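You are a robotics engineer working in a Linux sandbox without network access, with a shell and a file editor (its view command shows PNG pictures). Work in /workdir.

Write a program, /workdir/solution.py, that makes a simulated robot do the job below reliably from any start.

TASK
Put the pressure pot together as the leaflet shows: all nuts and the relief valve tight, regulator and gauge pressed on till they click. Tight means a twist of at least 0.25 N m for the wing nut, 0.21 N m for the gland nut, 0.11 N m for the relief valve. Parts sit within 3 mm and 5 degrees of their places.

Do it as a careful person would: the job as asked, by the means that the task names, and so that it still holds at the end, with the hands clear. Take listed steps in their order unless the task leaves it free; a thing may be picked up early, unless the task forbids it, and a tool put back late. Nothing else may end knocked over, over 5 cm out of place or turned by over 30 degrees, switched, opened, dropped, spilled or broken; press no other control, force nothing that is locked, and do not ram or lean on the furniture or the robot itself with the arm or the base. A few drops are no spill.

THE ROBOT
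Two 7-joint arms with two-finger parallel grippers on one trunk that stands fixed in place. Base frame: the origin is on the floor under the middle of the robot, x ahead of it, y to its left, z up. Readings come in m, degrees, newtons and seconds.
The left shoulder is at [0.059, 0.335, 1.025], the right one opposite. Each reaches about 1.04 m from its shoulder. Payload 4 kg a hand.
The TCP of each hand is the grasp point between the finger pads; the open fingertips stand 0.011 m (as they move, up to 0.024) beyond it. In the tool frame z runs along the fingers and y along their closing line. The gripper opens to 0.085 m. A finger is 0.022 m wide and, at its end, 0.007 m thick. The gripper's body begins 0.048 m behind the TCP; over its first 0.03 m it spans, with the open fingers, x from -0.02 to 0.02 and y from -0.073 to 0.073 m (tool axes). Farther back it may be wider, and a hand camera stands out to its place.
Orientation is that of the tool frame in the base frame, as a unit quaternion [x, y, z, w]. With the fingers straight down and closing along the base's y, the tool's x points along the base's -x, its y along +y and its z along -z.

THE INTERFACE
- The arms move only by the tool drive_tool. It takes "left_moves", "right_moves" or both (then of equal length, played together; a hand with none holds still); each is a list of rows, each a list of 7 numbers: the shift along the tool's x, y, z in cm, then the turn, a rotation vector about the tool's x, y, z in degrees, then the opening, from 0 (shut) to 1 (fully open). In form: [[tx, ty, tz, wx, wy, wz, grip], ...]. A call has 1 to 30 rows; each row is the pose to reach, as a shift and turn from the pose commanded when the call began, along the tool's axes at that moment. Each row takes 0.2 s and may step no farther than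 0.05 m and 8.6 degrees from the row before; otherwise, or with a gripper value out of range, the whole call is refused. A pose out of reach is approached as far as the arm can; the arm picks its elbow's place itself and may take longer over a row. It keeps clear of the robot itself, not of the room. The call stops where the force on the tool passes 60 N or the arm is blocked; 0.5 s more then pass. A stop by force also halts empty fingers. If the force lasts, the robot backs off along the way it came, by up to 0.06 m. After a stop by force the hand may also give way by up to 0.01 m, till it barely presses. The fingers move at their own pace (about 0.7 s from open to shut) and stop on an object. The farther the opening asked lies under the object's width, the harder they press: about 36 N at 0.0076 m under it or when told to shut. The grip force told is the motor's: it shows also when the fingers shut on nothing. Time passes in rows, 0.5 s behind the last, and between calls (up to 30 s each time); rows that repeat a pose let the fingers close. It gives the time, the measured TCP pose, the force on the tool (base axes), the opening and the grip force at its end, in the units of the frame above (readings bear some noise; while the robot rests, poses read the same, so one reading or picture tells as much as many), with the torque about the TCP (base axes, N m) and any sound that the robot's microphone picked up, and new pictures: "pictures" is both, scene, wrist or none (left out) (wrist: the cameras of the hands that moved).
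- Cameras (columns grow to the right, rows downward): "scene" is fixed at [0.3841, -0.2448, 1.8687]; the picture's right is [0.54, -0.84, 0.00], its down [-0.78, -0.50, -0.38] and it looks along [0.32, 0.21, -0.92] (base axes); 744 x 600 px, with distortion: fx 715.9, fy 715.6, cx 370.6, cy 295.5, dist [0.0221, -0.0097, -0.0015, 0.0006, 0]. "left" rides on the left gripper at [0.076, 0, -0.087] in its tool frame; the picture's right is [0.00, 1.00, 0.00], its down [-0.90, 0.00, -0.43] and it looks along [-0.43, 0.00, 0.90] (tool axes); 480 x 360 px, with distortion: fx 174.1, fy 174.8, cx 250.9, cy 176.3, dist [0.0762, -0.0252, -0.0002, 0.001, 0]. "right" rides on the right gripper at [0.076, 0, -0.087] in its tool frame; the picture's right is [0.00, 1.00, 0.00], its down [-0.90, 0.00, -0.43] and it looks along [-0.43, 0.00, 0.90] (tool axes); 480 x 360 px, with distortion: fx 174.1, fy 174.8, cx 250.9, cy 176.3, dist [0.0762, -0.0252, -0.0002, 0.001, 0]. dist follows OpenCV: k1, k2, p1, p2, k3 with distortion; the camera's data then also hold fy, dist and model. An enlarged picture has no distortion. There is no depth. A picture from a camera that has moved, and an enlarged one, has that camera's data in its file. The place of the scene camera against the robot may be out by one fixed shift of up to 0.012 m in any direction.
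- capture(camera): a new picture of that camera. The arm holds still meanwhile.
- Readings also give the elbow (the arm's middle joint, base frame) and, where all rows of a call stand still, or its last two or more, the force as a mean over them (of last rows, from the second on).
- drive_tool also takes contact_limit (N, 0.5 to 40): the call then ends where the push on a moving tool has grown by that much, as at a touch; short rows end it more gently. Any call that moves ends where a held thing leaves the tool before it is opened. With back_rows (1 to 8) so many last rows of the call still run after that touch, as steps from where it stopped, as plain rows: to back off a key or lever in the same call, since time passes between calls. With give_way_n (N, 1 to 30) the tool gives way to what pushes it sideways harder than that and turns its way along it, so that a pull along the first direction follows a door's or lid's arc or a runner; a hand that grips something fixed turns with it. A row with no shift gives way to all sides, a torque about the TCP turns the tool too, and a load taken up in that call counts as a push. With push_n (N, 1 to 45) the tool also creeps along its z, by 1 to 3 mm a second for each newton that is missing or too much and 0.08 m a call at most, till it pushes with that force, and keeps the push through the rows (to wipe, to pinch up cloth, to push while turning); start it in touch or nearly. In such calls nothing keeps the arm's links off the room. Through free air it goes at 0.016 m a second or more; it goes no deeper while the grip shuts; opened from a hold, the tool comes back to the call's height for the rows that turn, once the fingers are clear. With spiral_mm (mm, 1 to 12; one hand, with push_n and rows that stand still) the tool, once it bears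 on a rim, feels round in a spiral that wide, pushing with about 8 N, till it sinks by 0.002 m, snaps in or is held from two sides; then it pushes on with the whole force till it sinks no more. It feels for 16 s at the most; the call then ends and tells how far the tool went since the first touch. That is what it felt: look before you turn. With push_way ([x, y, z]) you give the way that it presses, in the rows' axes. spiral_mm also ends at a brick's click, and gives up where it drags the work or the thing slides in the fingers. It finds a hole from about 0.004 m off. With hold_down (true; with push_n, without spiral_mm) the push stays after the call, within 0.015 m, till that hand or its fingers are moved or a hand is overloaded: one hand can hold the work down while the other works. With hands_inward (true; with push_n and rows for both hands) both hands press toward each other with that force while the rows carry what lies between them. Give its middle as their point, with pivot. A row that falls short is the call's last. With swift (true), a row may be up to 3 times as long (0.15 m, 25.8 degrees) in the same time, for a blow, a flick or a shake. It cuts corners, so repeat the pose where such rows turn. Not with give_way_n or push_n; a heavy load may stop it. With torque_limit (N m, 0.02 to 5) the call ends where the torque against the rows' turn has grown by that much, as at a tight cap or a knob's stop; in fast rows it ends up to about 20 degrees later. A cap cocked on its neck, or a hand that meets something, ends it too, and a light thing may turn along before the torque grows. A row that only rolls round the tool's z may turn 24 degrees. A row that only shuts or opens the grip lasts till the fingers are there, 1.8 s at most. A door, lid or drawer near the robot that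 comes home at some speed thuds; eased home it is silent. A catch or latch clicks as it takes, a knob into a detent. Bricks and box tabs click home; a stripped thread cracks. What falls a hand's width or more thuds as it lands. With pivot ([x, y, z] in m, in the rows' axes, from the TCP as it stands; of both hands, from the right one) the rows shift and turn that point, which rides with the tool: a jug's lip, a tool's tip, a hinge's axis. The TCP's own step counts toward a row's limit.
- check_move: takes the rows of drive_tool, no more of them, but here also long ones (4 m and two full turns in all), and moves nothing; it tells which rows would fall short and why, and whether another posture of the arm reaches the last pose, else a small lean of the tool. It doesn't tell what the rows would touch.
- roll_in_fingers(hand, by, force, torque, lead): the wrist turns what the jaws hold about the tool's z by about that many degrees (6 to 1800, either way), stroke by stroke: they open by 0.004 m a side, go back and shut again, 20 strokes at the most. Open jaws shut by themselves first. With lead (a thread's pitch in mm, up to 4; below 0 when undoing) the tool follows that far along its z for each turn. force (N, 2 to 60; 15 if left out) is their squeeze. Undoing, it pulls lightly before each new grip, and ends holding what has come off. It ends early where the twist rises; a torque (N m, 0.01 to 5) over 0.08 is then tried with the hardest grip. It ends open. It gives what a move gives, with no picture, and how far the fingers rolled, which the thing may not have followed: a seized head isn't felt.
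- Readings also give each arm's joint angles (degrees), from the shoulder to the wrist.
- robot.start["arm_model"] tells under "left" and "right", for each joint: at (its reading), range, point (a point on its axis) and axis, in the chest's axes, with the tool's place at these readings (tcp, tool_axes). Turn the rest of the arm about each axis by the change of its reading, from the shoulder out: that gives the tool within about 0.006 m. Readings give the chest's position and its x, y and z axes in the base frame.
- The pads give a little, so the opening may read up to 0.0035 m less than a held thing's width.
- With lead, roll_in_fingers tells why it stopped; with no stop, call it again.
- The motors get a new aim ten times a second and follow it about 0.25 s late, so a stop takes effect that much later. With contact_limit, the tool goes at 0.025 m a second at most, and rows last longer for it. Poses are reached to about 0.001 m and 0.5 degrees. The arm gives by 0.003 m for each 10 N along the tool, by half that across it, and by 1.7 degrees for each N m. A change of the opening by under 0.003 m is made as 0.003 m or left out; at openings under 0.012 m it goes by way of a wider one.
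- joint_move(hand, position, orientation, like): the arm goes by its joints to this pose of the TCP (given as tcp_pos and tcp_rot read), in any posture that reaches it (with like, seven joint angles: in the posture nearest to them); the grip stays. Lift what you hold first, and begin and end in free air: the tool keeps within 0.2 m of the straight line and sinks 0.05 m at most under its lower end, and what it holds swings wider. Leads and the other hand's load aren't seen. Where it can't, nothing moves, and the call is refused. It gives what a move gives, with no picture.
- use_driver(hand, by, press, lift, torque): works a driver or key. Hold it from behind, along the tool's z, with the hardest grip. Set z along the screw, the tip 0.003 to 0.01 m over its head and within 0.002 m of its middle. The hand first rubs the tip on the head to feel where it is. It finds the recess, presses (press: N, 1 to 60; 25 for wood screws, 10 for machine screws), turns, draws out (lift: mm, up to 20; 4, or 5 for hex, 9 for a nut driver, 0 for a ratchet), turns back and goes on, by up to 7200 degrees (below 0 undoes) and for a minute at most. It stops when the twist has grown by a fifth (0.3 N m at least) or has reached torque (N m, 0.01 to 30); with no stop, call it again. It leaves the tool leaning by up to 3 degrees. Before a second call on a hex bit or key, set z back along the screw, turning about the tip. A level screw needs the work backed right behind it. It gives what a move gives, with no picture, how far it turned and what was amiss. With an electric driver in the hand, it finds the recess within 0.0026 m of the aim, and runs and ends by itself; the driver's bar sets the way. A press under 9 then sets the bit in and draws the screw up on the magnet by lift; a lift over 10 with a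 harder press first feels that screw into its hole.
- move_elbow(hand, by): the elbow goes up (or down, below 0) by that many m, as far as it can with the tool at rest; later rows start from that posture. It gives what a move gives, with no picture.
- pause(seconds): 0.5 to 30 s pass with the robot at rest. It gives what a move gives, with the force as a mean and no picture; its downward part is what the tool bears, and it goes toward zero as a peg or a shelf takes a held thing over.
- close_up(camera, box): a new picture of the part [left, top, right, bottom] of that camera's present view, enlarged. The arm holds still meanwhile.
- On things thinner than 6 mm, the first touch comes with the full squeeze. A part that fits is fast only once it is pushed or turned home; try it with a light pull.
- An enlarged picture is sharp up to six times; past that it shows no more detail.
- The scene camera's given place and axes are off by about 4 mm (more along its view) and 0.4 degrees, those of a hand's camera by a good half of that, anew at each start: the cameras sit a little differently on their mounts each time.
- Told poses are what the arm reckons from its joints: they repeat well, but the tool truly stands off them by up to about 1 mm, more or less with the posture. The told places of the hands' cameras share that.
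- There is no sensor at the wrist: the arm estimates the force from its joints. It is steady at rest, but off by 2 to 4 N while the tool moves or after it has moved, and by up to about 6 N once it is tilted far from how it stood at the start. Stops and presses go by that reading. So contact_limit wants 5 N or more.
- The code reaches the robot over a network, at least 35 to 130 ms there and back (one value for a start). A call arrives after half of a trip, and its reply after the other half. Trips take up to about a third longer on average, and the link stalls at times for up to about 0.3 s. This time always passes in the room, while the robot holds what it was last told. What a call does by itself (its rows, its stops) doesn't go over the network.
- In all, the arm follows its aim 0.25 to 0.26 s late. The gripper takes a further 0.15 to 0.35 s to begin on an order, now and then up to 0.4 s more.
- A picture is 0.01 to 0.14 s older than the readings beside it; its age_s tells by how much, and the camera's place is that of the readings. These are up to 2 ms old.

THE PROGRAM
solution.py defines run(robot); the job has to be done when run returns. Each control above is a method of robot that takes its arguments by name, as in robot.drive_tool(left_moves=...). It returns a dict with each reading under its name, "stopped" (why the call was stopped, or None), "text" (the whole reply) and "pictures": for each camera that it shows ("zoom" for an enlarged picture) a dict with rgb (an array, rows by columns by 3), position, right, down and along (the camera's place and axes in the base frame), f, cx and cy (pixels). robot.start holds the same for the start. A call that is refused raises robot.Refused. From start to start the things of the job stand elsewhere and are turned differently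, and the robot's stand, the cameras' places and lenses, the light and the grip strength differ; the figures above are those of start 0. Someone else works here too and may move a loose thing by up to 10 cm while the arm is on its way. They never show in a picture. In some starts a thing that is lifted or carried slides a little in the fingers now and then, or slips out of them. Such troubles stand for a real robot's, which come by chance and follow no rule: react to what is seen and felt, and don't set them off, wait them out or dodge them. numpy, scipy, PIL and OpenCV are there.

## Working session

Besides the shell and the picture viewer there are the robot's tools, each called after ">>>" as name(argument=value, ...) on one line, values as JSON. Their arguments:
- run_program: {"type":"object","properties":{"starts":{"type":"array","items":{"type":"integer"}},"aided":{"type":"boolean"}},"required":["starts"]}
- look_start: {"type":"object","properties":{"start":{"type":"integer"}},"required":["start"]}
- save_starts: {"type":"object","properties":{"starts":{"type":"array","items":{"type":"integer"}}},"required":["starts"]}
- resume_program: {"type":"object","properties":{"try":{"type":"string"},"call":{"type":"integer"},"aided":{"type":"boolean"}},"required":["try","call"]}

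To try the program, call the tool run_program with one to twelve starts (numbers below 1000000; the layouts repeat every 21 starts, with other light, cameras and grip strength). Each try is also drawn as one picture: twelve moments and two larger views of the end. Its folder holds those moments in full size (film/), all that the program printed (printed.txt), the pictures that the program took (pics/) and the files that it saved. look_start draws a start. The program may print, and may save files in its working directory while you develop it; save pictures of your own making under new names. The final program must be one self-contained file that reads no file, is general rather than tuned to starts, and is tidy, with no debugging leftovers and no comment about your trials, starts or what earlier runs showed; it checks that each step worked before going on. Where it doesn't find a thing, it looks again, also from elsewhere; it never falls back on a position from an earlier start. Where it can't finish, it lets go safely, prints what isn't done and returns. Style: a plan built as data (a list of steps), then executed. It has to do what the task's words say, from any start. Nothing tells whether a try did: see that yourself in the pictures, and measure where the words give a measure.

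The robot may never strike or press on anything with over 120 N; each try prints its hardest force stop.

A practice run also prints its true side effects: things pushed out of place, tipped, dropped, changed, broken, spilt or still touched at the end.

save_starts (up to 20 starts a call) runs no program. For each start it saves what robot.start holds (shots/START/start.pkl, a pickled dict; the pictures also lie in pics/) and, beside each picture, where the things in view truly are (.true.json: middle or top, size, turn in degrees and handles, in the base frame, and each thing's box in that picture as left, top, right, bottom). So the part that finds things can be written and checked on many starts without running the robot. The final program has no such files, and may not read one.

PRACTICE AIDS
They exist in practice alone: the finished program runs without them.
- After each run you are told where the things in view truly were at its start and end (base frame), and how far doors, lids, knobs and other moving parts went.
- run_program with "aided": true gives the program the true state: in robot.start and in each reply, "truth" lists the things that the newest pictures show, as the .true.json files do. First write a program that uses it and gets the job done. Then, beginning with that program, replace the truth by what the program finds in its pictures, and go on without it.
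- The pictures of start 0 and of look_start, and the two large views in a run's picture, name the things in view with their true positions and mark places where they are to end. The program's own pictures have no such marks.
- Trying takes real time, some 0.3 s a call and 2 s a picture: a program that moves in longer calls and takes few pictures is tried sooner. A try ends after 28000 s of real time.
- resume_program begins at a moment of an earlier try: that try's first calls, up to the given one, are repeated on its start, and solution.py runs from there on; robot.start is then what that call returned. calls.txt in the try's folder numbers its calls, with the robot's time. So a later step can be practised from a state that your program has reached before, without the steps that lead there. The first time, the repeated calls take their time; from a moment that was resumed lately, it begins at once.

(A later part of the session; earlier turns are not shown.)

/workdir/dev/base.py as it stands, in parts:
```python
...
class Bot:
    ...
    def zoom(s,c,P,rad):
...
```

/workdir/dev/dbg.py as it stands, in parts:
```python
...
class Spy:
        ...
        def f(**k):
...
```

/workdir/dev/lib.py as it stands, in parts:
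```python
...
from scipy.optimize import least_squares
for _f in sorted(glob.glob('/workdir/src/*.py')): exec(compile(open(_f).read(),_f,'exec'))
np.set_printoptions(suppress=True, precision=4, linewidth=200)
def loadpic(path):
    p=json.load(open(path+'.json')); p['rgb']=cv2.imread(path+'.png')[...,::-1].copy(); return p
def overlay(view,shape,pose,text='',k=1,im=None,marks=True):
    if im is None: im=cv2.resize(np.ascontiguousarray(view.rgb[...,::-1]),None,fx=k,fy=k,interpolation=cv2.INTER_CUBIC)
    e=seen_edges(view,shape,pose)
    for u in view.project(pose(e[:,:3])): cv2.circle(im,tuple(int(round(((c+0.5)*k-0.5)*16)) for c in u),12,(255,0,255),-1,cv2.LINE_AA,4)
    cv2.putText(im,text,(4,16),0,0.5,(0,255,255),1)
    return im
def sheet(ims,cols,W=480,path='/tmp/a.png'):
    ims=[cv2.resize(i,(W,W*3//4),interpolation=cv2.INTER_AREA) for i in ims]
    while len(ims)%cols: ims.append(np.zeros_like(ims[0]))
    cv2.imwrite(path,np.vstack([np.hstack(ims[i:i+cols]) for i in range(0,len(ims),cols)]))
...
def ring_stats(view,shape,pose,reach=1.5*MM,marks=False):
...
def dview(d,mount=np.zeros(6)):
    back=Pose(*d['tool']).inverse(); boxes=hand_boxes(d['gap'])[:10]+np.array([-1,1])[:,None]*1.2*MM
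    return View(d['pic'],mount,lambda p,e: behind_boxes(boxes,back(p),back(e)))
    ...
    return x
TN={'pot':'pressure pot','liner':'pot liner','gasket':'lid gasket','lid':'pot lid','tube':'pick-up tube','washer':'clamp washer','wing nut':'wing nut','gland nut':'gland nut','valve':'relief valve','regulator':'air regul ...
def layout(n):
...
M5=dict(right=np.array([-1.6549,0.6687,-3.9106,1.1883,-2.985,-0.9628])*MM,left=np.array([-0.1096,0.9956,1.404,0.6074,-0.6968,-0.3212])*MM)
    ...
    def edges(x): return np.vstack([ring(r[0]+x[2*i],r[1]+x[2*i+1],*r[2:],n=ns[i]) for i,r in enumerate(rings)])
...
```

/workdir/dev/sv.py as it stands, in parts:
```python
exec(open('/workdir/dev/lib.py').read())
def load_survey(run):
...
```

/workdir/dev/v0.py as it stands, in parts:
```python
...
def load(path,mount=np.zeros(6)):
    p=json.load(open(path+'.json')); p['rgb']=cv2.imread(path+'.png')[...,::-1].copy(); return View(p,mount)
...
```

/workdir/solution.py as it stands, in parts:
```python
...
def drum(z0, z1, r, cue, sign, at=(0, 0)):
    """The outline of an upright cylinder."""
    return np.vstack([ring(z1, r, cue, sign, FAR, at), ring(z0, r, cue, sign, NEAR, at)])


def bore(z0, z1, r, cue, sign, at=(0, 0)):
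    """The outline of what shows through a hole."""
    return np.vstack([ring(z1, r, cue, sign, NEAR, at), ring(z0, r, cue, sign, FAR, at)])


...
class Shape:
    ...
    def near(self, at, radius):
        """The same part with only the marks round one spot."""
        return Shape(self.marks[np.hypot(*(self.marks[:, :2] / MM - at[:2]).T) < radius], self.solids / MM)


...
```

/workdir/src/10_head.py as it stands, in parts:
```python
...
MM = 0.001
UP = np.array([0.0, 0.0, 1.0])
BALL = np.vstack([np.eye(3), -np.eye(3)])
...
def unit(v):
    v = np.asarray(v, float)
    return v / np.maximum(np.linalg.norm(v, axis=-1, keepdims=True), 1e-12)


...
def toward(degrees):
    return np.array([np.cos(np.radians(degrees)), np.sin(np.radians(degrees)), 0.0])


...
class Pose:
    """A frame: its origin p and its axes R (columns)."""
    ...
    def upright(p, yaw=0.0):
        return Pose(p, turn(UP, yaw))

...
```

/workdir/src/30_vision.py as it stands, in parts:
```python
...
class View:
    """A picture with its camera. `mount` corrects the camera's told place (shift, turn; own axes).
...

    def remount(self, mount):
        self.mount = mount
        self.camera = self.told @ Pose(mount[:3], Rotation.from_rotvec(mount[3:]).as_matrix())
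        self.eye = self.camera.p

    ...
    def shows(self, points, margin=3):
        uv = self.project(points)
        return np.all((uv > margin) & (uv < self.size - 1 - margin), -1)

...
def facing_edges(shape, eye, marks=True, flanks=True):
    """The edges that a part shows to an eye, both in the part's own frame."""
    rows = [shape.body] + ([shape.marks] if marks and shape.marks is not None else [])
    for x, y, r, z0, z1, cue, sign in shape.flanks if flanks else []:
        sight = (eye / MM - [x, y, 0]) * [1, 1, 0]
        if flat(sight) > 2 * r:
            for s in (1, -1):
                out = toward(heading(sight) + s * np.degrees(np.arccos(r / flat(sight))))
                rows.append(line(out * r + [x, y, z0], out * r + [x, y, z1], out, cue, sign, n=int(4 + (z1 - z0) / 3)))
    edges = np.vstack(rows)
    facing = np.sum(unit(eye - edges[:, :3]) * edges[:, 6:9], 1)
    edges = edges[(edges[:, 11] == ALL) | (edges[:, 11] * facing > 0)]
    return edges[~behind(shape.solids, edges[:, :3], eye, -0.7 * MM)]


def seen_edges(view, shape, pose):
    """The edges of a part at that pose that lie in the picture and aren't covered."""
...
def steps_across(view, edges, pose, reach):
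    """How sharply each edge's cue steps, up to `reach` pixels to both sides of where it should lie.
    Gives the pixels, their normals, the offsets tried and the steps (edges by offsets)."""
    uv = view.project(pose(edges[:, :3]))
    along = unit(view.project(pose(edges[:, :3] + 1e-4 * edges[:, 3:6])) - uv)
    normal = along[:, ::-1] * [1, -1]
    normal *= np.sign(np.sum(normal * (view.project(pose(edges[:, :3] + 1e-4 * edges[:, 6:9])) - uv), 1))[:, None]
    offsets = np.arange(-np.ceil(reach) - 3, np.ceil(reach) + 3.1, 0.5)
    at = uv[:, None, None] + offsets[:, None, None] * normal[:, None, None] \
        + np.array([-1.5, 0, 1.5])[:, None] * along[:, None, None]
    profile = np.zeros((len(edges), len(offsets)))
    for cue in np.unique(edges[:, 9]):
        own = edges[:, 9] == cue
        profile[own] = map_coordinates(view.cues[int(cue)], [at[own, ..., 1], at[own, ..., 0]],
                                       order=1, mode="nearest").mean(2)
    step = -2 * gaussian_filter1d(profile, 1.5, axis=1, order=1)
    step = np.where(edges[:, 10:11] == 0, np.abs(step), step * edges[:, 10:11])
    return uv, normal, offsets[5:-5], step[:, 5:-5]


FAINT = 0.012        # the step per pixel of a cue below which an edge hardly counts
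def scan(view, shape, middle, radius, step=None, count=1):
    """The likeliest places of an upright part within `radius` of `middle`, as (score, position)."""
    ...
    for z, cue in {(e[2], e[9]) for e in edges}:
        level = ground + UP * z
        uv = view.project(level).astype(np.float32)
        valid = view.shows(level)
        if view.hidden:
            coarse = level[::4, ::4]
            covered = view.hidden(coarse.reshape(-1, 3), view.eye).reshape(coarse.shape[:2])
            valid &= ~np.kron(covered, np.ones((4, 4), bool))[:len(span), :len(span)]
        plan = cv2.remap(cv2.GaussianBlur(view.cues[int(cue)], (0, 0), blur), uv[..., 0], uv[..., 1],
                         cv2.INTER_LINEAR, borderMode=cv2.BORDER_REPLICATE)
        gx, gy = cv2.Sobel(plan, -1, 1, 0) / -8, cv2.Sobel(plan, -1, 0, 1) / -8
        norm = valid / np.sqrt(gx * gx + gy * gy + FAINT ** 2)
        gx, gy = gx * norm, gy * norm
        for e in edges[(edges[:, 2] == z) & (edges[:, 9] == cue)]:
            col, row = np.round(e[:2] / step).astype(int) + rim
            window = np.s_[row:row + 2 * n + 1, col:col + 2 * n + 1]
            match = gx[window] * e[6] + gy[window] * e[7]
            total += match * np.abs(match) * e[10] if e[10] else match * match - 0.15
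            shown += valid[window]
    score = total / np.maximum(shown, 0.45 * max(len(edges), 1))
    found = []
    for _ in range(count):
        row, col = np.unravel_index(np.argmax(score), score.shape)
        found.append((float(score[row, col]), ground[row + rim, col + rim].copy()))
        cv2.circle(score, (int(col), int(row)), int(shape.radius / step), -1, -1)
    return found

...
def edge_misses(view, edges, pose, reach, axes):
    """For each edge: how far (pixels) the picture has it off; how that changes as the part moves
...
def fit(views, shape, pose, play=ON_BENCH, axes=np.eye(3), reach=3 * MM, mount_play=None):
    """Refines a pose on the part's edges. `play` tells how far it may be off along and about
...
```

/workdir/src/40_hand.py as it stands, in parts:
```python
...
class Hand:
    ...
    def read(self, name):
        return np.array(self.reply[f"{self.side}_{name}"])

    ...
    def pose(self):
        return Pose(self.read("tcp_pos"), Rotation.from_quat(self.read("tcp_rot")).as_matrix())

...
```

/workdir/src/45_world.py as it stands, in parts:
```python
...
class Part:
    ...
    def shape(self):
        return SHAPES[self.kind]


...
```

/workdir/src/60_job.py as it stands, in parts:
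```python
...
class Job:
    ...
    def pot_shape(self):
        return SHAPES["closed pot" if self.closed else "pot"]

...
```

View /tmp/a.png

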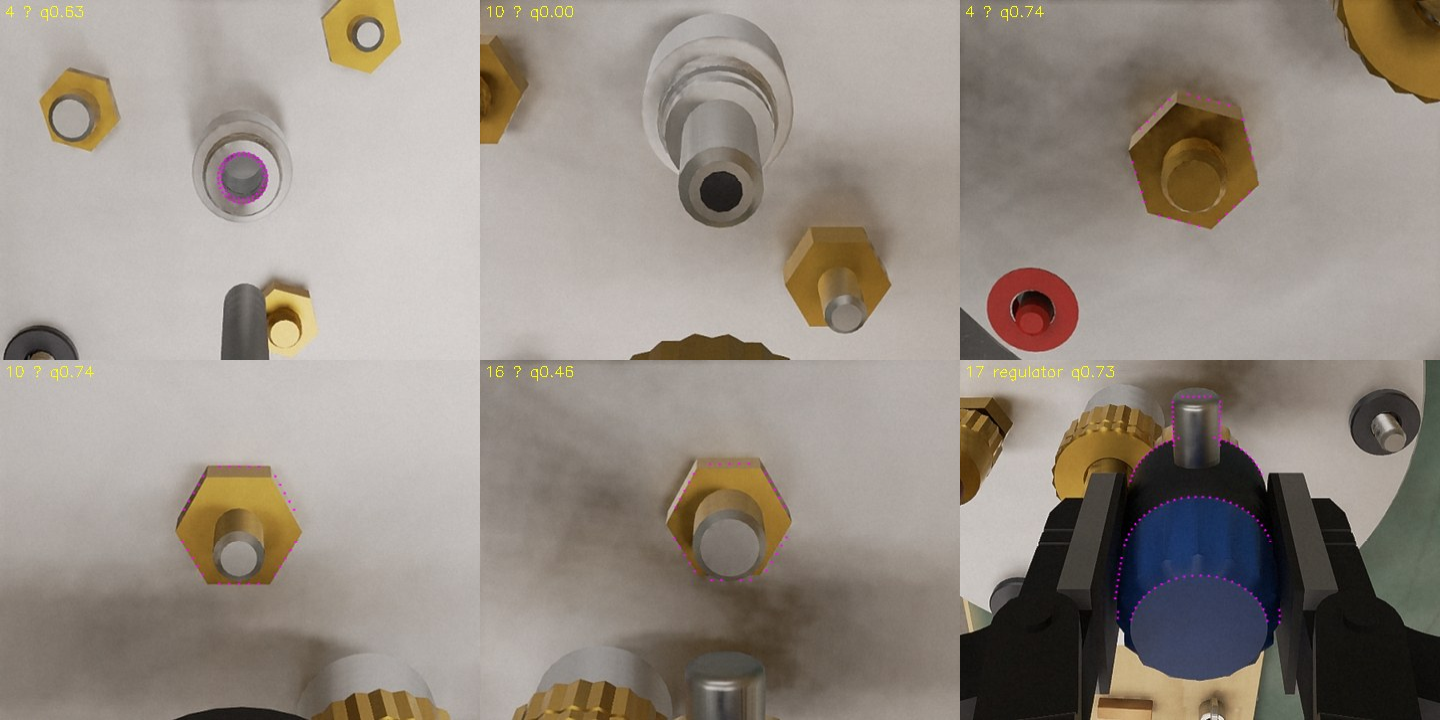

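```bash
cd /workdir && sed -n 61,103p dev/lib.py; ls runs/017_start5/pics | head -8; ls runs/017_start5/pics | wc -l; python3 -c "
import pickle;d=pickle.load(open('runs/012_start5/data.pkl','rb'));print(type(d),len(d));e=d[0];print(type(e), e.keys() if isinstance(e,dict) else len(e)); print([(x.get('kind') or x.get('name'),x.get('side')) for x in d][:50] if isinstance(e,dict) else '')"
```

```text
def layout(n):
    out={}
    for m in (n%21,n%21+21):
        for f in glob.glob('/workdir/shots/%d/pics/*.true.json'%m):
            d=json.load(open(f)); d=d if isinstance(d,list) else d['things']
            for t in d:
                k=[a for a,b in TN.items() if b==t['name']]
                if not k: continue
                p=np.array(t['centre']); p[2]=t['foot_top_z'][0]; yaw=t['yaw']+90
                if k[0]=='regulator': p-=toward(yaw+90)*0.0065
                L=out.setdefault(k[0],[])
                if all(flat(q.p-p)>0.01 for q in L): L.append(Pose.upright(p,yaw))
    return out
M5=dict(right=np.array([-1.6549,0.6687,-3.9106,1.1883,-2.985,-0.9628])*MM,left=np.array([-0.1096,0.9956,1.404,0.6074,-0.6968,-0.3212])*MM)
def refine(V,rings,solids,pose,zsig=0.7,rsig=0.7,show=True):
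    """rings: list of (z,r,cue,sign,side[,at]); refine z,r with per-view shifts"""
    nR=len(rings); nV=len(V); x=np.zeros(2*nR+2+2*nV); x0=x.copy(); sig=np.r_[np.tile([zsig,rsig],nR),5,5,np.full(2*nV,0.25)]
    ns=[int(np.clip(6*r[1],36,160)) for r in rings]
    def edges(x): return np.vstack([ring(r[0]+x[2*i],r[1]+x[2*i+1],*r[2:],n=ns[i]) for i,r in enumerate(rings)])
    idx=np.repeat(np.arange(nR),ns)
    def vp(x,j): return pose.shifted(np.r_[x[2*nR:2*nR+2]+x[2*nR+2+2*j:2*nR+4+2*j],0]*MM)
    for reach in (1.0,0.7,0.5,0.3,0.25):
        E=edges(x); found=[]
        for j,v in enumerate(V):
            p=vp(x,j); eye=p.inverse()(v.eye); fac=np.sum(unit(eye-E[:,:3])*E[:,6:9],1); keep=(E[:,11]==ALL)|(E[:,11]*fac>0)
            P=p(E[:,:3]); keep&=~behind(solids,E[:,:3],eye,-1.0*MM)&v.shows(P)
            if v.hidden: keep&=~v.hidden(P,v.eye)
            if keep.sum()<3: continue
            miss,sl,clear,pix=edge_misses(v,E[keep],p,reach*MM,np.eye(3)); uv,n,_,_=steps_across(v,E[keep],p,2)
            found.append((j,keep,uv+n*miss[:,None],n,clear,pix))
        def res(x):
            E=edges(x); return np.concatenate([np.sum((V[j].project(vp(x,j)(E[keep,:3]))-uv)*n,1)*pix/MM*np.sqrt(clear) for j,keep,uv,n,clear,pix in found])
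        x=least_squares(lambda y:np.r_[res(y)/max(0.1,0.3*reach)*0.5,(y-x0)/sig],x,loss='soft_l1',f_scale=0.5,max_nfev=6).x
    r=res(x); ii=np.concatenate([idx[f[1]] for f in found]); cl=np.concatenate([f[4] for f in found])
    for i,g in enumerate(rings):
        m=ii==i
        if m.any(): print('   ',g,'-> z%.2f r%.2f  mad %.2f clear %.2f n%d'%(g[0]+x[2*i],g[1]+x[2*i+1],1.48*np.median(abs(r[m])),cl[m].mean(),m.sum()))
    print('    pos',(pose.p*1000)[:2]+x[2*nR:2*nR+2],'shifts',np.round(x[2*nR+2:],2))
def topview(v,pose,z,half,k=8):
    g=np.arange(-half,half,1/k); X,Y=np.meshgrid(g,-g)
    uv=v.project(pose(np.stack([X,Y,0*X+z],-1)*MM)).astype(np.float32); im=cv2.remap(np.ascontiguousarray(v.rgb[...,::-1]),uv[...,0],uv[...,1],cv2.INTER_CUBIC)
    for m in np.arange(-(half//5)*5,half,5): im[int((m+half)*k),::5]=(255,0,255) if m else (0,255,255); im[::5,int((m+half)*k)]=(255,0,255) if m else (0,255,255)
    return im
302_zoom.json
302_zoom.png
303_left.json
303_left.png
304_right.json
304_right.png
305_scene.json
305_scene.png
78
<class 'list'> 42
<class 'dict'> dict_keys(['side', 'k', 'pic', 'tool', 'gap', 'p', 'yaw'])
[(None, 'right'), (None, 'right'), (None, 'right'), (None, 'right'), (None, 'right'), (None, 'right'), (None, 'right'), (None, 'right'), (None, 'right'), (None, 'right'), (None, 'right'), (None, 'right'), (None, 'left'), (None, 'left'), (None, 'left'), (None, 'left'), (None, 'left'), (None, 'left'), (None, 'left'), (None, 'left'), (None, 'left'), (None, 'left'), (None, 'left'), (None, 'left'), (None, 'left'), (None, 'left'), (None, 'left'), (None, 'left'), (None, 'left'), (None, 'left'), (None, 'left'), (None, 'left'), (None, 'left'), (None, 'left'), (None, 'left'), (None, 'left'), (None, 'left'), (None, 'left'), (None, 'left'), (None, 'left'), (None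, 'left'), (None, 'left')]
```

```bash
cd /workdir && cp -r src /tmp/src_old && cat > src/20_shapes.py <<'EOF'
# ---------------------------------------------------------------- what the parts look like
# Sizes are in mm, from the middle of a part's underside. An edge has a look: the cue (a colour
# measure) that steps across it, and whether that is higher or lower inside. It may show only on
# the side of the part that is near the camera, or only on the far one.

LIGHTER, DARKER, RED, NOT_RED, BLUE, BRASS, NOT_BRASS = (0, 1), (0, -1), (1, 1), (1, -1), (2, 1), (3, 1), (3, -1)
ANY = (-1, 0)
ALL, NEAR, FAR = 0, 1, -1


def edge_rows(points, along, outward, look, side):
    return np.column_stack([points * MM, unit(along), unit(outward), np.tile([*look, side], (len(points), 1))])


def ring(z, r, look, side=ALL, at=(0, 0), n=None):
    n = n or int(np.clip(5 * r, 24, 120))
    a = (np.arange(n) + 0.5) * 2 * np.pi / n
    out = np.column_stack([np.cos(a), np.sin(a), 0 * a])
    return edge_rows(out * r + [*at, z], np.cross(UP, out), out, look, side)


def line(a, b, outward, look, side=ALL, n=6):
    a, b = np.array(a, float), np.array(b, float)
    points = a + (b - a) * ((np.arange(n) + 0.5) / n)[:, None]
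    return edge_rows(points, np.tile(b - a, (n, 1)), np.tile(outward, (n, 1)), look, side)


def drum(z0, z1, r, look, at=(0, 0)):
    """The outline of an upright cylinder."""
    return np.vstack([ring(z1, r, look, FAR, at), ring(z0, r, look, NEAR, at)])


def bore(z0, z1, r, look):
    """The outline of what shows through a hole."""
    return np.vstack([ring(z1, r, look, NEAR), ring(z0, r, look, FAR)])


def hexagon(z, r, at):
    corners = [toward(a) * r + [*at, z] for a in range(0, 420, 60)]
    return np.vstack([line(p + 0.1 * (q - p), q + 0.1 * (p - q), np.cross(q - p, UP), ANY, n=5)
                      for p, q in zip(corners, corners[1:])])


def wings():
    corners = [(15, 4), (19, 14), (15, 19.7), (10, 18)]
    return np.vstack([line((x, s * r0, z0), (x, s * r1, z1), (x, 0, 0), ANY, n=5)
                      for s in (1, -1) for x in (2, -2) for (r0, z0), (r1, z1) in zip(corners, corners[1:])])


def raised(edges, z):
    return edges + np.eye(edges.shape[1])[2] * z * MM


@dataclass
class Shape:
    body: np.ndarray                     # edges that look the same however the part is turned
    solids: list                         # upright cylinders (x, y, r, z0, z1)
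    marks: np.ndarray = None             # edges that tell how it is turned
    flanks: list = field(default_factory=list)   # (x, y, r, z0, z1, look): sides of cylinders
    period: float = 360.0

    def __post_init__(self):
        self.solids = np.array(self.solids, float).reshape(-1, 5) * MM
        self.radius = float(max(np.hypot(x, y) + r for x, y, r, _, _ in self.solids))
        self.height = float(self.solids[:, 4].max())

    def near(self, at, radius):
        """The same part with only the marks round one spot."""
        return Shape(self.marks[np.hypot(*(self.marks[:, :2] / MM - at[:2]).T) < radius], self.solids / MM)


STUDS = [tuple(toward(a)[:2] * 83) for a in (0, 120, -120)]
PIN, VALVE_PORT, REGULATOR_PORT, GAUGE_PORT = (-86.4, 0), (-45, 0), (24, 38), (24, -38)
PORTS = {VALVE_PORT: (5, 23.5), REGULATOR_PORT: (5.7, 27), GAUGE_PORT: (4, 27)}      # radius and top
LID_SEAT = 104
NEEDLE, ACROSS_NEEDLE = toward(135), toward(225)
STUD_TIPS = [ring(125.5, 2.95, ANY, at=at) for at in STUDS]
LID_RIM = ring(6, 95.2, LIGHTER, FAR, n=160)
LID_MARKS = np.vstack([ring(6, 8, RED, at=PIN), ring(33.3, 5.4, DARKER), ring(34, 6.2, DARKER)]
                      + [hexagon(14, 10.4, at) for at in PORTS]
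                      + [ring(top, r - 1, ANY, at=at) for at, (r, top) in PORTS.items()])
LID_SOLIDS = [(0, 0, 95.2, 0, 6), (0, 0, 13, 6, 25), (0, 0, 10, 25, 33.3)] + [(*at, 9, 6, 14) for at in PORTS] \
    + [(*at, r, 14, top - 0.5) for at, (r, top) in PORTS.items()]
POT_SOLIDS = [(0, 0, 65, 0, 94), (0, 0, 95, 94, 100), (*PIN, 3, 100, 111.3)] + [(*at, 4, 100, 123) for at in STUDS]

SHAPES = {
    "pot": Shape(
        np.vstack([ring(100, 95.05, LIGHTER, FAR, n=160), ring(94.5, 95.7, LIGHTER, NEAR)]), POT_SOLIDS,
        np.vstack([drum(100, 111.3, 3, RED, PIN)] + STUD_TIPS), [(*PIN, 3, 101, 110.5, RED)]),
    "liner": Shape(
        np.vstack([ring(95, 61.1, LIGHTER, FAR), ring(95, 59.2, DARKER), ring(95, 61.1, ANY, NEAR)]),
        [(0, 0, 60.5, 0, 95)]),
    "gasket": Shape(
        np.vstack([drum(0.3, 3.7, 76.3, RED), bore(0.3, 3.7, 66, NOT_RED)]),
        [(*(toward(a)[:2] * 71), 5, 0, 4) for a in range(0, 360, 10)]),
    "lid": Shape(
        np.vstack([LID_RIM, ring(0.5, 95.7, LIGHTER, NEAR)]), LID_SOLIDS,
        np.vstack([LID_MARKS] + [ring(6, 4.5, DARKER, at=at) for at in STUDS])),
    "closed pot": Shape(
        raised(LID_RIM, LID_SEAT),
        POT_SOLIDS + [(x, y, r, z0 + LID_SEAT, z1 + LID_SEAT) for x, y, r, z0, z1 in LID_SOLIDS],
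        np.vstack([raised(LID_MARKS, LID_SEAT)] + STUD_TIPS)),
    "washer": Shape(np.vstack([drum(0.3, 3.4, 10.93, ANY), ring(3.4, 4.38, ANY)]), [(0, 0, 11, 0, 4)]),
    "wing nut": Shape(
        np.vstack([ring(10.3, 4.31, DARKER, n=48), ring(11, 7.9, ANY)]),
        [(0, 0, 8.5, 0, 10.4)] + [(0, y, 2.2, 4, 19) for y in (-17, -14, -11, 11, 14, 17)],
        wings(), period=180.0),
    "tube": Shape(
        np.vstack([ring(152, 2.93, DARKER, n=36), ring(152, 4.5, LIGHTER, n=36), ring(150.1, 5.96, ANY, FAR),
                   ring(126.2, 8.8, ANY), ring(121.8, 8.6, ANY, NEAR)]),
        [(0, 0, 5, 0, 122), (0, 0, 8.8, 122, 126), (0, 0, 6, 126, 150.5), (0, 0, 4.5, 150.5, 152)],
        flanks=[(0, 0, 6, 130, 149, ANY), (0, 0, 5, 3, 115, ANY)]),
    "gland nut": Shape(
        np.vstack([ring(15.3, 7.15, DARKER, n=48), ring(15.3, 14.93, ANY),
                   ring(15.1, 15.3, BRASS, FAR), ring(0.6, 15.5, BRASS, NEAR)]), [(0, 0, 15.5, 0, 15.3)]),
    "valve": Shape(
        np.vstack([ring(33.9, 7.54, RED, FAR), ring(26.6, 6.7, RED, NEAR), ring(22, 9.92, BRASS, FAR),
                   ring(0.7, 10, BRASS, NEAR)]),
        [(0, 0, 10, 0, 22), (0, 0, 7.5, 27, 34), (0, 0, 6, 22, 36)],
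        flanks=[(0, 0, 10, 2, 21, BRASS), (0, 0, 7.5, 28, 33, RED)]),
    "regulator": Shape(
        np.vstack([ring(58, 11, LIGHTER), ring(55.6, 13.2, BLUE, FAR), ring(40.5, 13.9, BLUE, NEAR),
                   ring(18.8, 14.87, DARKER, NEAR)]),
        [(0, 0, 11, 0, 18), (0, 0, 15, 18, 39), (0, 0, 13.3, 39, 56), (0, 0, 11, 56, 58), (0, 23, 4, 24, 32)],
        np.vstack([line((x, 17, 28), (x, 27, 28), (x, 0, 0), NOT_BRASS, n=10) for x in (4.4, -4.4)]
                  + [line((-3, 28, 29), (3, 28, 29), (0, 1, 0), NOT_BRASS)]),
        [(0, 0, 14, 42, 54, BLUE), (0, 0, 15, 20, 37, DARKER)]),
    "gauge": Shape(
        np.vstack([ring(37.3, 17.97, LIGHTER), drum(20, 36, 20.4, DARKER)]),
        [(0, 0, 11, 0, 19), (0, 0, 20.5, 19, 36)],
        np.vstack([line(NEEDLE * 3 + side * 0.45 + UP * 37.3, NEEDLE * 13 + side * 0.45 + UP * 37.3, side, DARKER, n=14)
                   for side in (ACROSS_NEEDLE, -ACROSS_NEEDLE)])),
}

EOF
python3 - <<'EOF'
import re
p='/workdir/src/30_vision.py'; s=open(p).read()
s=s.replace("for x, y, r, z0, z1, cue, sign in shape.flanks","for x, y, r, z0, z1, look in shape.flanks").replace("out, cue, sign, n=int(4","out, look, n=int(4")
old=s[s.index("    profile = np.zeros((len(edges), len(offsets)))"):s.index("FAINT = ")]
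new='''    step = np.zeros((len(edges), len(offsets)))
    for cue in np.unique(edges[:, 9]):
        own = edges[:, 9] == cue
        profiles = [map_coordinates(picture, [at[own, ..., 1], at[own, ..., 0]], order=1, mode="nearest").mean(2)
                    for picture in view.pictures_of(cue)]
        steps = -2 * gaussian_filter1d(np.array(profiles), 1.5, axis=2, order=1)
        step[own] = np.linalg.norm(steps, axis=0) if cue == ANY[0] else steps[0] * edges[own, 10:11]
    return uv, normal, offsets[5:-5], step[:, 5:-5]


'''
s=s.replace(old,new)
s=s.replace('''    def remount(self, mount):''','''    def pictures_of(self, cue):
        return [self.cues[0], self.cues[1], self.cues[3]] if cue == ANY[0] else [self.cues[int(cue)]]

    def remount(self, mount):''')
old=s[s.index("        plan = cv2.remap("):s.index("            shown += valid[window]")]
new='''        plans = [cv2.remap(cv2.GaussianBlur(picture, (0, 0), blur), uv[..., 0], uv[..., 1], cv2.INTER_LINEAR,
                           borderMode=cv2.BORDER_REPLICATE) for picture in view.pictures_of(cue)]
        gx, gy = (np.array([cv2.Sobel(plan, -1, *way) / -8 for plan in plans]) for way in ((1, 0), (0, 1)))
        weight = valid / (np.sum(gx * gx + gy * gy, 0) + FAINT ** 2)
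        if cue == ANY[0]:
            a, b = np.sum(gx * gx - gy * gy, 0) * weight, np.sum(2 * gx * gy, 0) * weight
        else:
            a, b = gx[0] * np.sqrt(weight), gy[0] * np.sqrt(weight)
        for x, y, _, _, _, _, nx, ny, _, _, sign, _ in edges[(edges[:, 2] == z) & (edges[:, 9] == cue)].tolist():
            col, row = round(x / step) + rim, round(y / step) + rim
            window = np.s_[row:row + 2 * n + 1, col:col + 2 * n + 1]
            if sign:
                match = a[window] * nx + b[window] * ny
                total += match * np.abs(match) * sign
            else:
                total += a[window] * (nx * nx - ny * ny) + b[window] * (2 * nx * ny)
'''
s=s.replace(old,new)
open(p,'w').write(s)
EOF
cat > /tmp/e1.py <<'EOF'
import sys,glob
src=sys.argv[1]
lib=open('/workdir/dev/lib.py').read().replace('/workdir/src/',src+'/'); exec(lib)
import collections
D=pickle.load(open('/workdir/runs/012_start5/data.pkl','rb')); R=collections.defaultdict(list)
for d in D:
    v=dview(d,M5[d['side']]); sh=SHAPES[d['k']]; p=Pose.upright(d['p'],d['yaw'])
    s,q=scan(v,sh,p.p,0.012)[0]; f=fit([v],sh,Pose.upright(q,d['yaw']),(0.02,0.02,0.005,0,0,0.1))
    R[d['k']].append((s,f.quality,*((f.pose.p-p.p)*1000)))
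for k,r in R.items(): r=np.array(r); print('%-9s'%k,'score %.2f q %.2f'%(r[:,0].min(),r[:,1].min()),'mean',np.round(r[:,2:].mean(0),1),'sd',np.round(r[:,2:].std(0),2))
EOF
python3 /tmp/e1.py /tmp/src_old; python3 /tmp/e1.py /workdir/src
```

```text
washer    score 0.75 q 0.88 mean [0.1 0.1 0.4] sd [0.24 0.29 0.25]
wing nut  score 0.73 q 0.76 mean [0.  0.3 0.3] sd [0.3  0.29 0.39]
gauge     score 0.97 q 0.99 mean [0.5 0.  0.6] sd [0.14 0.11 0.14]
regulator score 0.62 q 0.63 mean [-0.2 -0.2  0.3] sd [0.12 0.1  0.21]
valve     score 0.83 q 0.76 mean [ 0.1 -0.2  0.4] sd [0.2  0.16 0.18]
gland nut score 0.69 q 0.84 mean [0.5 0.3 0.6] sd [0.25 0.21 0.23]
tube      score 0.68 q 0.82 mean [ 0.4 -0.4  0.5] sd [0.21 0.23 0.37]
washer    score 0.91 q 0.61 mean [-1.1 -0.1 -1. ] sd [2.68 0.67 3.12]
wing nut  score 0.87 q 0.79 mean [0.  0.3 0.3] sd [0.29 0.28 0.34]
gauge     score 0.97 q 0.99 mean [0.5 0.  0.6] sd [0.14 0.11 0.14]
regulator score 0.62 q 0.63 mean [-0.2 -0.2  0.3] sd [0.12 0.1  0.21]
valve     score 0.83 q 0.76 mean [ 0.1 -0.2  0.4] sd [0.2  0.16 0.18]
gland nut score 0.72 q 0.84 mean [0.5 0.3 0.6] sd [0.25 0.2  0.23]
tube      score 0.78 q 0.84 mean [ 0.4 -0.4  0.6] sd [0.21 0.23 0.34]
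```

```bash
cd /workdir && cat > /tmp/e2.py <<'EOF'
exec(open('/workdir/dev/lib.py').read())
D=[d for d in pickle.load(open('/workdir/runs/012_start5/data.pkl','rb')) if d['k']=='washer']
S={'a':SHAPES['washer'],'b':Shape(np.vstack([ring(3.4,10.93,ANY),ring(0.3,10.93,ANY,NEAR),ring(3.4,4.38,ANY),ring(0.3,4.38,ANY,FAR)]),[(0,0,11,0,4)])}
ims=[]
for n,sh in S.items():
  for d in D:
    v=dview(d,M5[d['side']]); p=Pose.upright(d['p'],d['yaw'])
    s,q=scan(v,sh,p.p,0.012)[0]; f=fit([v],sh,Pose.upright(q,d['yaw']),(0.02,0.02,0.005,0,0,0.1))
    print(n,round(s,2),round(f.quality,2),np.round((q-p.p)*1000,1),np.round((f.pose.p-p.p)*1000,1), ring_stats(v,sh,f.pose,0.7*MM) if n=='b' else '')
    if n=='b': ims.append(overlay(v,sh,f.pose))
sheet(ims,3,480)
EOF
python3 /tmp/e2.py
```

```text
a 0.99 0.99 [ 0.4 -0.2  0. ] [ 0.4 -0.1  0.4] 
a 0.91 0.94 [0.7 0.2 0. ] [0.4 0.3 0.4] 
a 0.98 0.99 [ 0.  -0.2  0. ] [-0.  -0.1  0.5] 
a 0.92 0.61 [-0.2 -0.2  0. ] [-7.1 -1.5 -7.9] 
a 0.97 0.99 [0.  0.4 0. ] [0.1 0.3 0.8] 
a 0.96 0.97 [-0.2  0.5  0. ] [-0.2  0.6  0. ] 
b 0.99 0.99 [ 0.4 -0.2  0. ] [ 0.4 -0.1  0.4] z3.4 r4.4 s0 n24: +0.01±0.05 c1.00 | z3.4 r10.9 s0 n54: +0.00±0.02 c1.00
b 0.92 0.94 [0.6 0.2 0. ] [0.3 0.5 0.7] z0.3 r10.9 s1 n25: -0.10±0.06 c0.92 | z3.4 r4.4 s0 n24: -0.03±0.05 c0.99 | z3.4 r10.9 s0 n54: +0.04±0.04 c0.99
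b 0.98 0.99 [ 0.  -0.2  0. ] [-0.  -0.1  0.5] z3.4 r4.4 s0 n24: +0.00±0.04 c1.00 | z3.4 r10.9 s0 n54: +0.00±0.02 c1.00
b 0.91 0.74 [-0.2 -0.2  0. ] [-3.3 -0.9 -3.9] z0.3 r10.9 s1 n25: -0.20±0.81 c0.96 | z3.4 r4.4 s0 n24: +0.67±0.09 c0.99 | z3.4 r10.9 s0 n54: +0.01±0.09 c0.99
b 0.97 0.99 [0.  0.4 0. ] [0.1 0.3 0.8] z3.4 r4.4 s0 n24: -0.00±0.03 c0.99 | z3.4 r10.9 s0 n54: +0.00±0.01 c0.99
b 0.96 0.96 [-0.2  0.5  0. ] [-0.3  0.4  0.3] z0.3 r10.9 s1 n25: -0.09±0.06 c0.98 | z3.4 r4.4 s0 n24: -0.03±0.03 c0.98 | z3.4 r10.9 s0 n54: +0.04±0.03 c0.98
```

View /tmp/a.png

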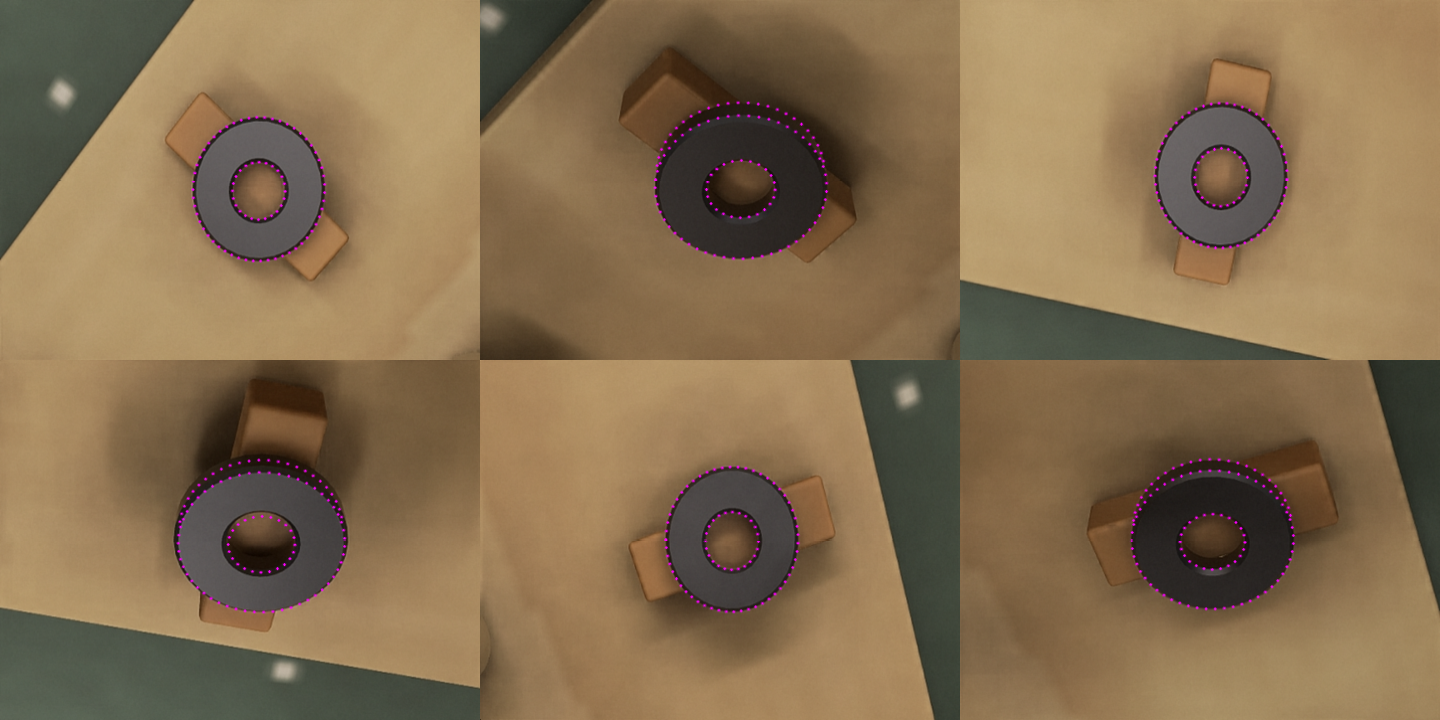

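```bash
cd /workdir && cat > /tmp/e2.py <<'EOF'
exec(open('/workdir/dev/lib.py').read())
D=[d for d in pickle.load(open('/workdir/runs/012_start5/data.pkl','rb')) if d['k']=='washer']
sh=Shape(np.vstack([drum(0.3,3.4,10.93,DARKER),ring(3.4,4.38,LIGHTER,NEAR),ring(4,10.4,LIGHTER),ring(4,5.0,DARKER)]),[(0,0,11,0,4)])
for d in D:
    v=dview(d,M5[d['side']]); p=Pose.upright(d['p'],d['yaw'])
    for dz in (0,0.004):
        s,q=scan(v,SHAPES['washer'],p.p+UP*dz,0.012)[0]; f=fit([v],sh,Pose.upright(q,d['yaw']),(0.02,0.02,0.005,0,0,0.1))
        print(round(s,2),round(f.quality,2),np.round((f.pose.p-p.p)*1000,1), ring_stats(v,sh,f.pose,0.7*MM) if dz==0 else '')
# ports
st=pickle.load(open('/workdir/runs/017_start5/state_valve.pkl','rb')); mount=np.array(st['hands'][0][0]); pot=Pose(*st['pot'])
import os
for f in sorted(glob.glob('/workdir/runs/01[67]_start5/pics/*zoom.json')):
    v=View(loadpic(f[:-5]),mount)
    for at in list(PORTS):
        c=pot(np.array([*at,125])*MM)
        if v.shows(c+BALL*0.012).all() and 0.13<v.eye[2]-c[2]<0.2:
            g=SHAPES['closed pot'].near(at,14); r=fit([v],g,pot,(0.002,0.002,0.0003,0,0,0),reach=2*MM)
            if r.quality>0.4:
                e=seen_edges(v,g,r.pose); m,_,cl,px=edge_misses(v,e,r.pose,0.7*MM,np.eye(3)); top=e[:,2]>0.12
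                print(f[-28:-10],at,'q%.2f'%r.quality,np.round((r.pose.p-pot.p)*1000,1),'hex %.2f±%.2f tip %.2f±%.2f'%(np.median((m*px)[~top])*1000,np.std((m*px)[~top])*1000,np.median((m*px)[top])*1000,np.std((m*px)[top])*1000))
EOF
python3 /tmp/e2.py
```

```text
0.99 0.99 [ 0.4 -0.1  0.2] z3.4 r4.4 s1 n8: -0.02±0.00 c0.99 | z3.4 r10.9 s-1 n54: +0.01±0.02 c1.00 | z4.0 r5.0 s0 n25: -0.08±0.01 c1.00 | z4.0 r10.4 s0 n52: +0.00±0.02 c1.00
0.93 0.99 [ 0.4 -0.1  0.3] 
0.91 0.71 [0.5 0.3 0.3] z0.3 r10.9 s1 n25: -0.03±0.06 c0.87 | z3.4 r4.4 s1 n11: +0.00±0.02 c0.95 | z3.4 r10.9 s-1 n29: +0.04±0.03 c0.99 | z4.0 r5.0 s0 n25: -0.03±0.02 c0.71 | z4.0 r10.4 s0 n52: -0.02±0.12 c0.57
0.71 0.71 [0.4 0.3 0.4] 
0.98 0.99 [-0.  -0.1  0.3] z3.4 r4.4 s1 n6: -0.02±0.01 c0.99 | z3.4 r10.9 s-1 n54: +0.01±0.02 c1.00 | z4.0 r5.0 s0 n25: -0.07±0.01 c1.00 | z4.0 r10.4 s0 n52: -0.00±0.02 c1.00
0.91 0.99 [-0.  -0.1  0.4] 
0.92 0.93 [-0.1 -0.2  0.1] z0.3 r10.9 s1 n25: -0.02±0.06 c0.87 | z3.4 r4.4 s1 n11: -0.01±0.02 c0.99 | z3.4 r10.9 s-1 n29: +0.06±0.02 c0.99 | z4.0 r5.0 s0 n25: -0.05±0.02 c0.99 | z4.0 r10.4 s0 n52: +0.00±0.04 c0.94
0.64 0.93 [-0.  -0.2  0.1] 
0.97 0.98 [0.1 0.3 0.5] z3.4 r4.4 s1 n6: -0.01±0.01 c0.99 | z3.4 r10.9 s-1 n54: +0.02±0.01 c0.99 | z4.0 r5.0 s0 n25: -0.06±0.01 c0.99 | z4.0 r10.4 s0 n52: -0.01±0.02 c0.99
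0.93 0.98 [0.1 0.3 0.6] 
0.96 0.69 [-0.3  0.5  0.1] z0.3 r10.9 s1 n25: -0.04±0.04 c0.98 | z3.4 r4.4 s1 n11: +0.00±0.01 c0.98 | z3.4 r10.9 s-1 n29: +0.03±0.07 c0.99 | z4.0 r5.0 s0 n25: -0.03±0.03 c0.76 | z4.0 r10.4 s0 n52: -0.05±0.52 c0.43
0.65 0.69 [-0.3  0.5  0.1] 
16_start5/pics/264 (24, -38) q0.71 [ 0.1 -0.6  0.1] hex 0.10±0.08 tip -0.16±0.44
16_start5/pics/301 (-45, 0) q0.61 [-0.7  0.9  0. ] hex 0.02±0.18 tip 0.01±0.35
17_start5/pics/302 (-45, 0) q0.62 [-0.5  0.6  0. ] hex 0.02±0.22 tip 0.08±0.34
17_start5/pics/319 (-45, 0) q0.92 [-0.2  0.7  0. ] hex 0.11±0.06 tip -0.04±0.09
17_start5/pics/375 (-45, 0) q0.46 [-0.5  0.5 -0. ] hex -0.08±0.38 tip -0.09±0.41
17_start5/pics/390 (24, -38) q0.79 [0.4 0.7 0.1] hex 0.09±0.04 tip -0.21±0.26
17_start5/pics/421 (24, 38) q0.85 [1.  0.1 0. ] hex 0.13±0.14 tip -0.10±0.09
```

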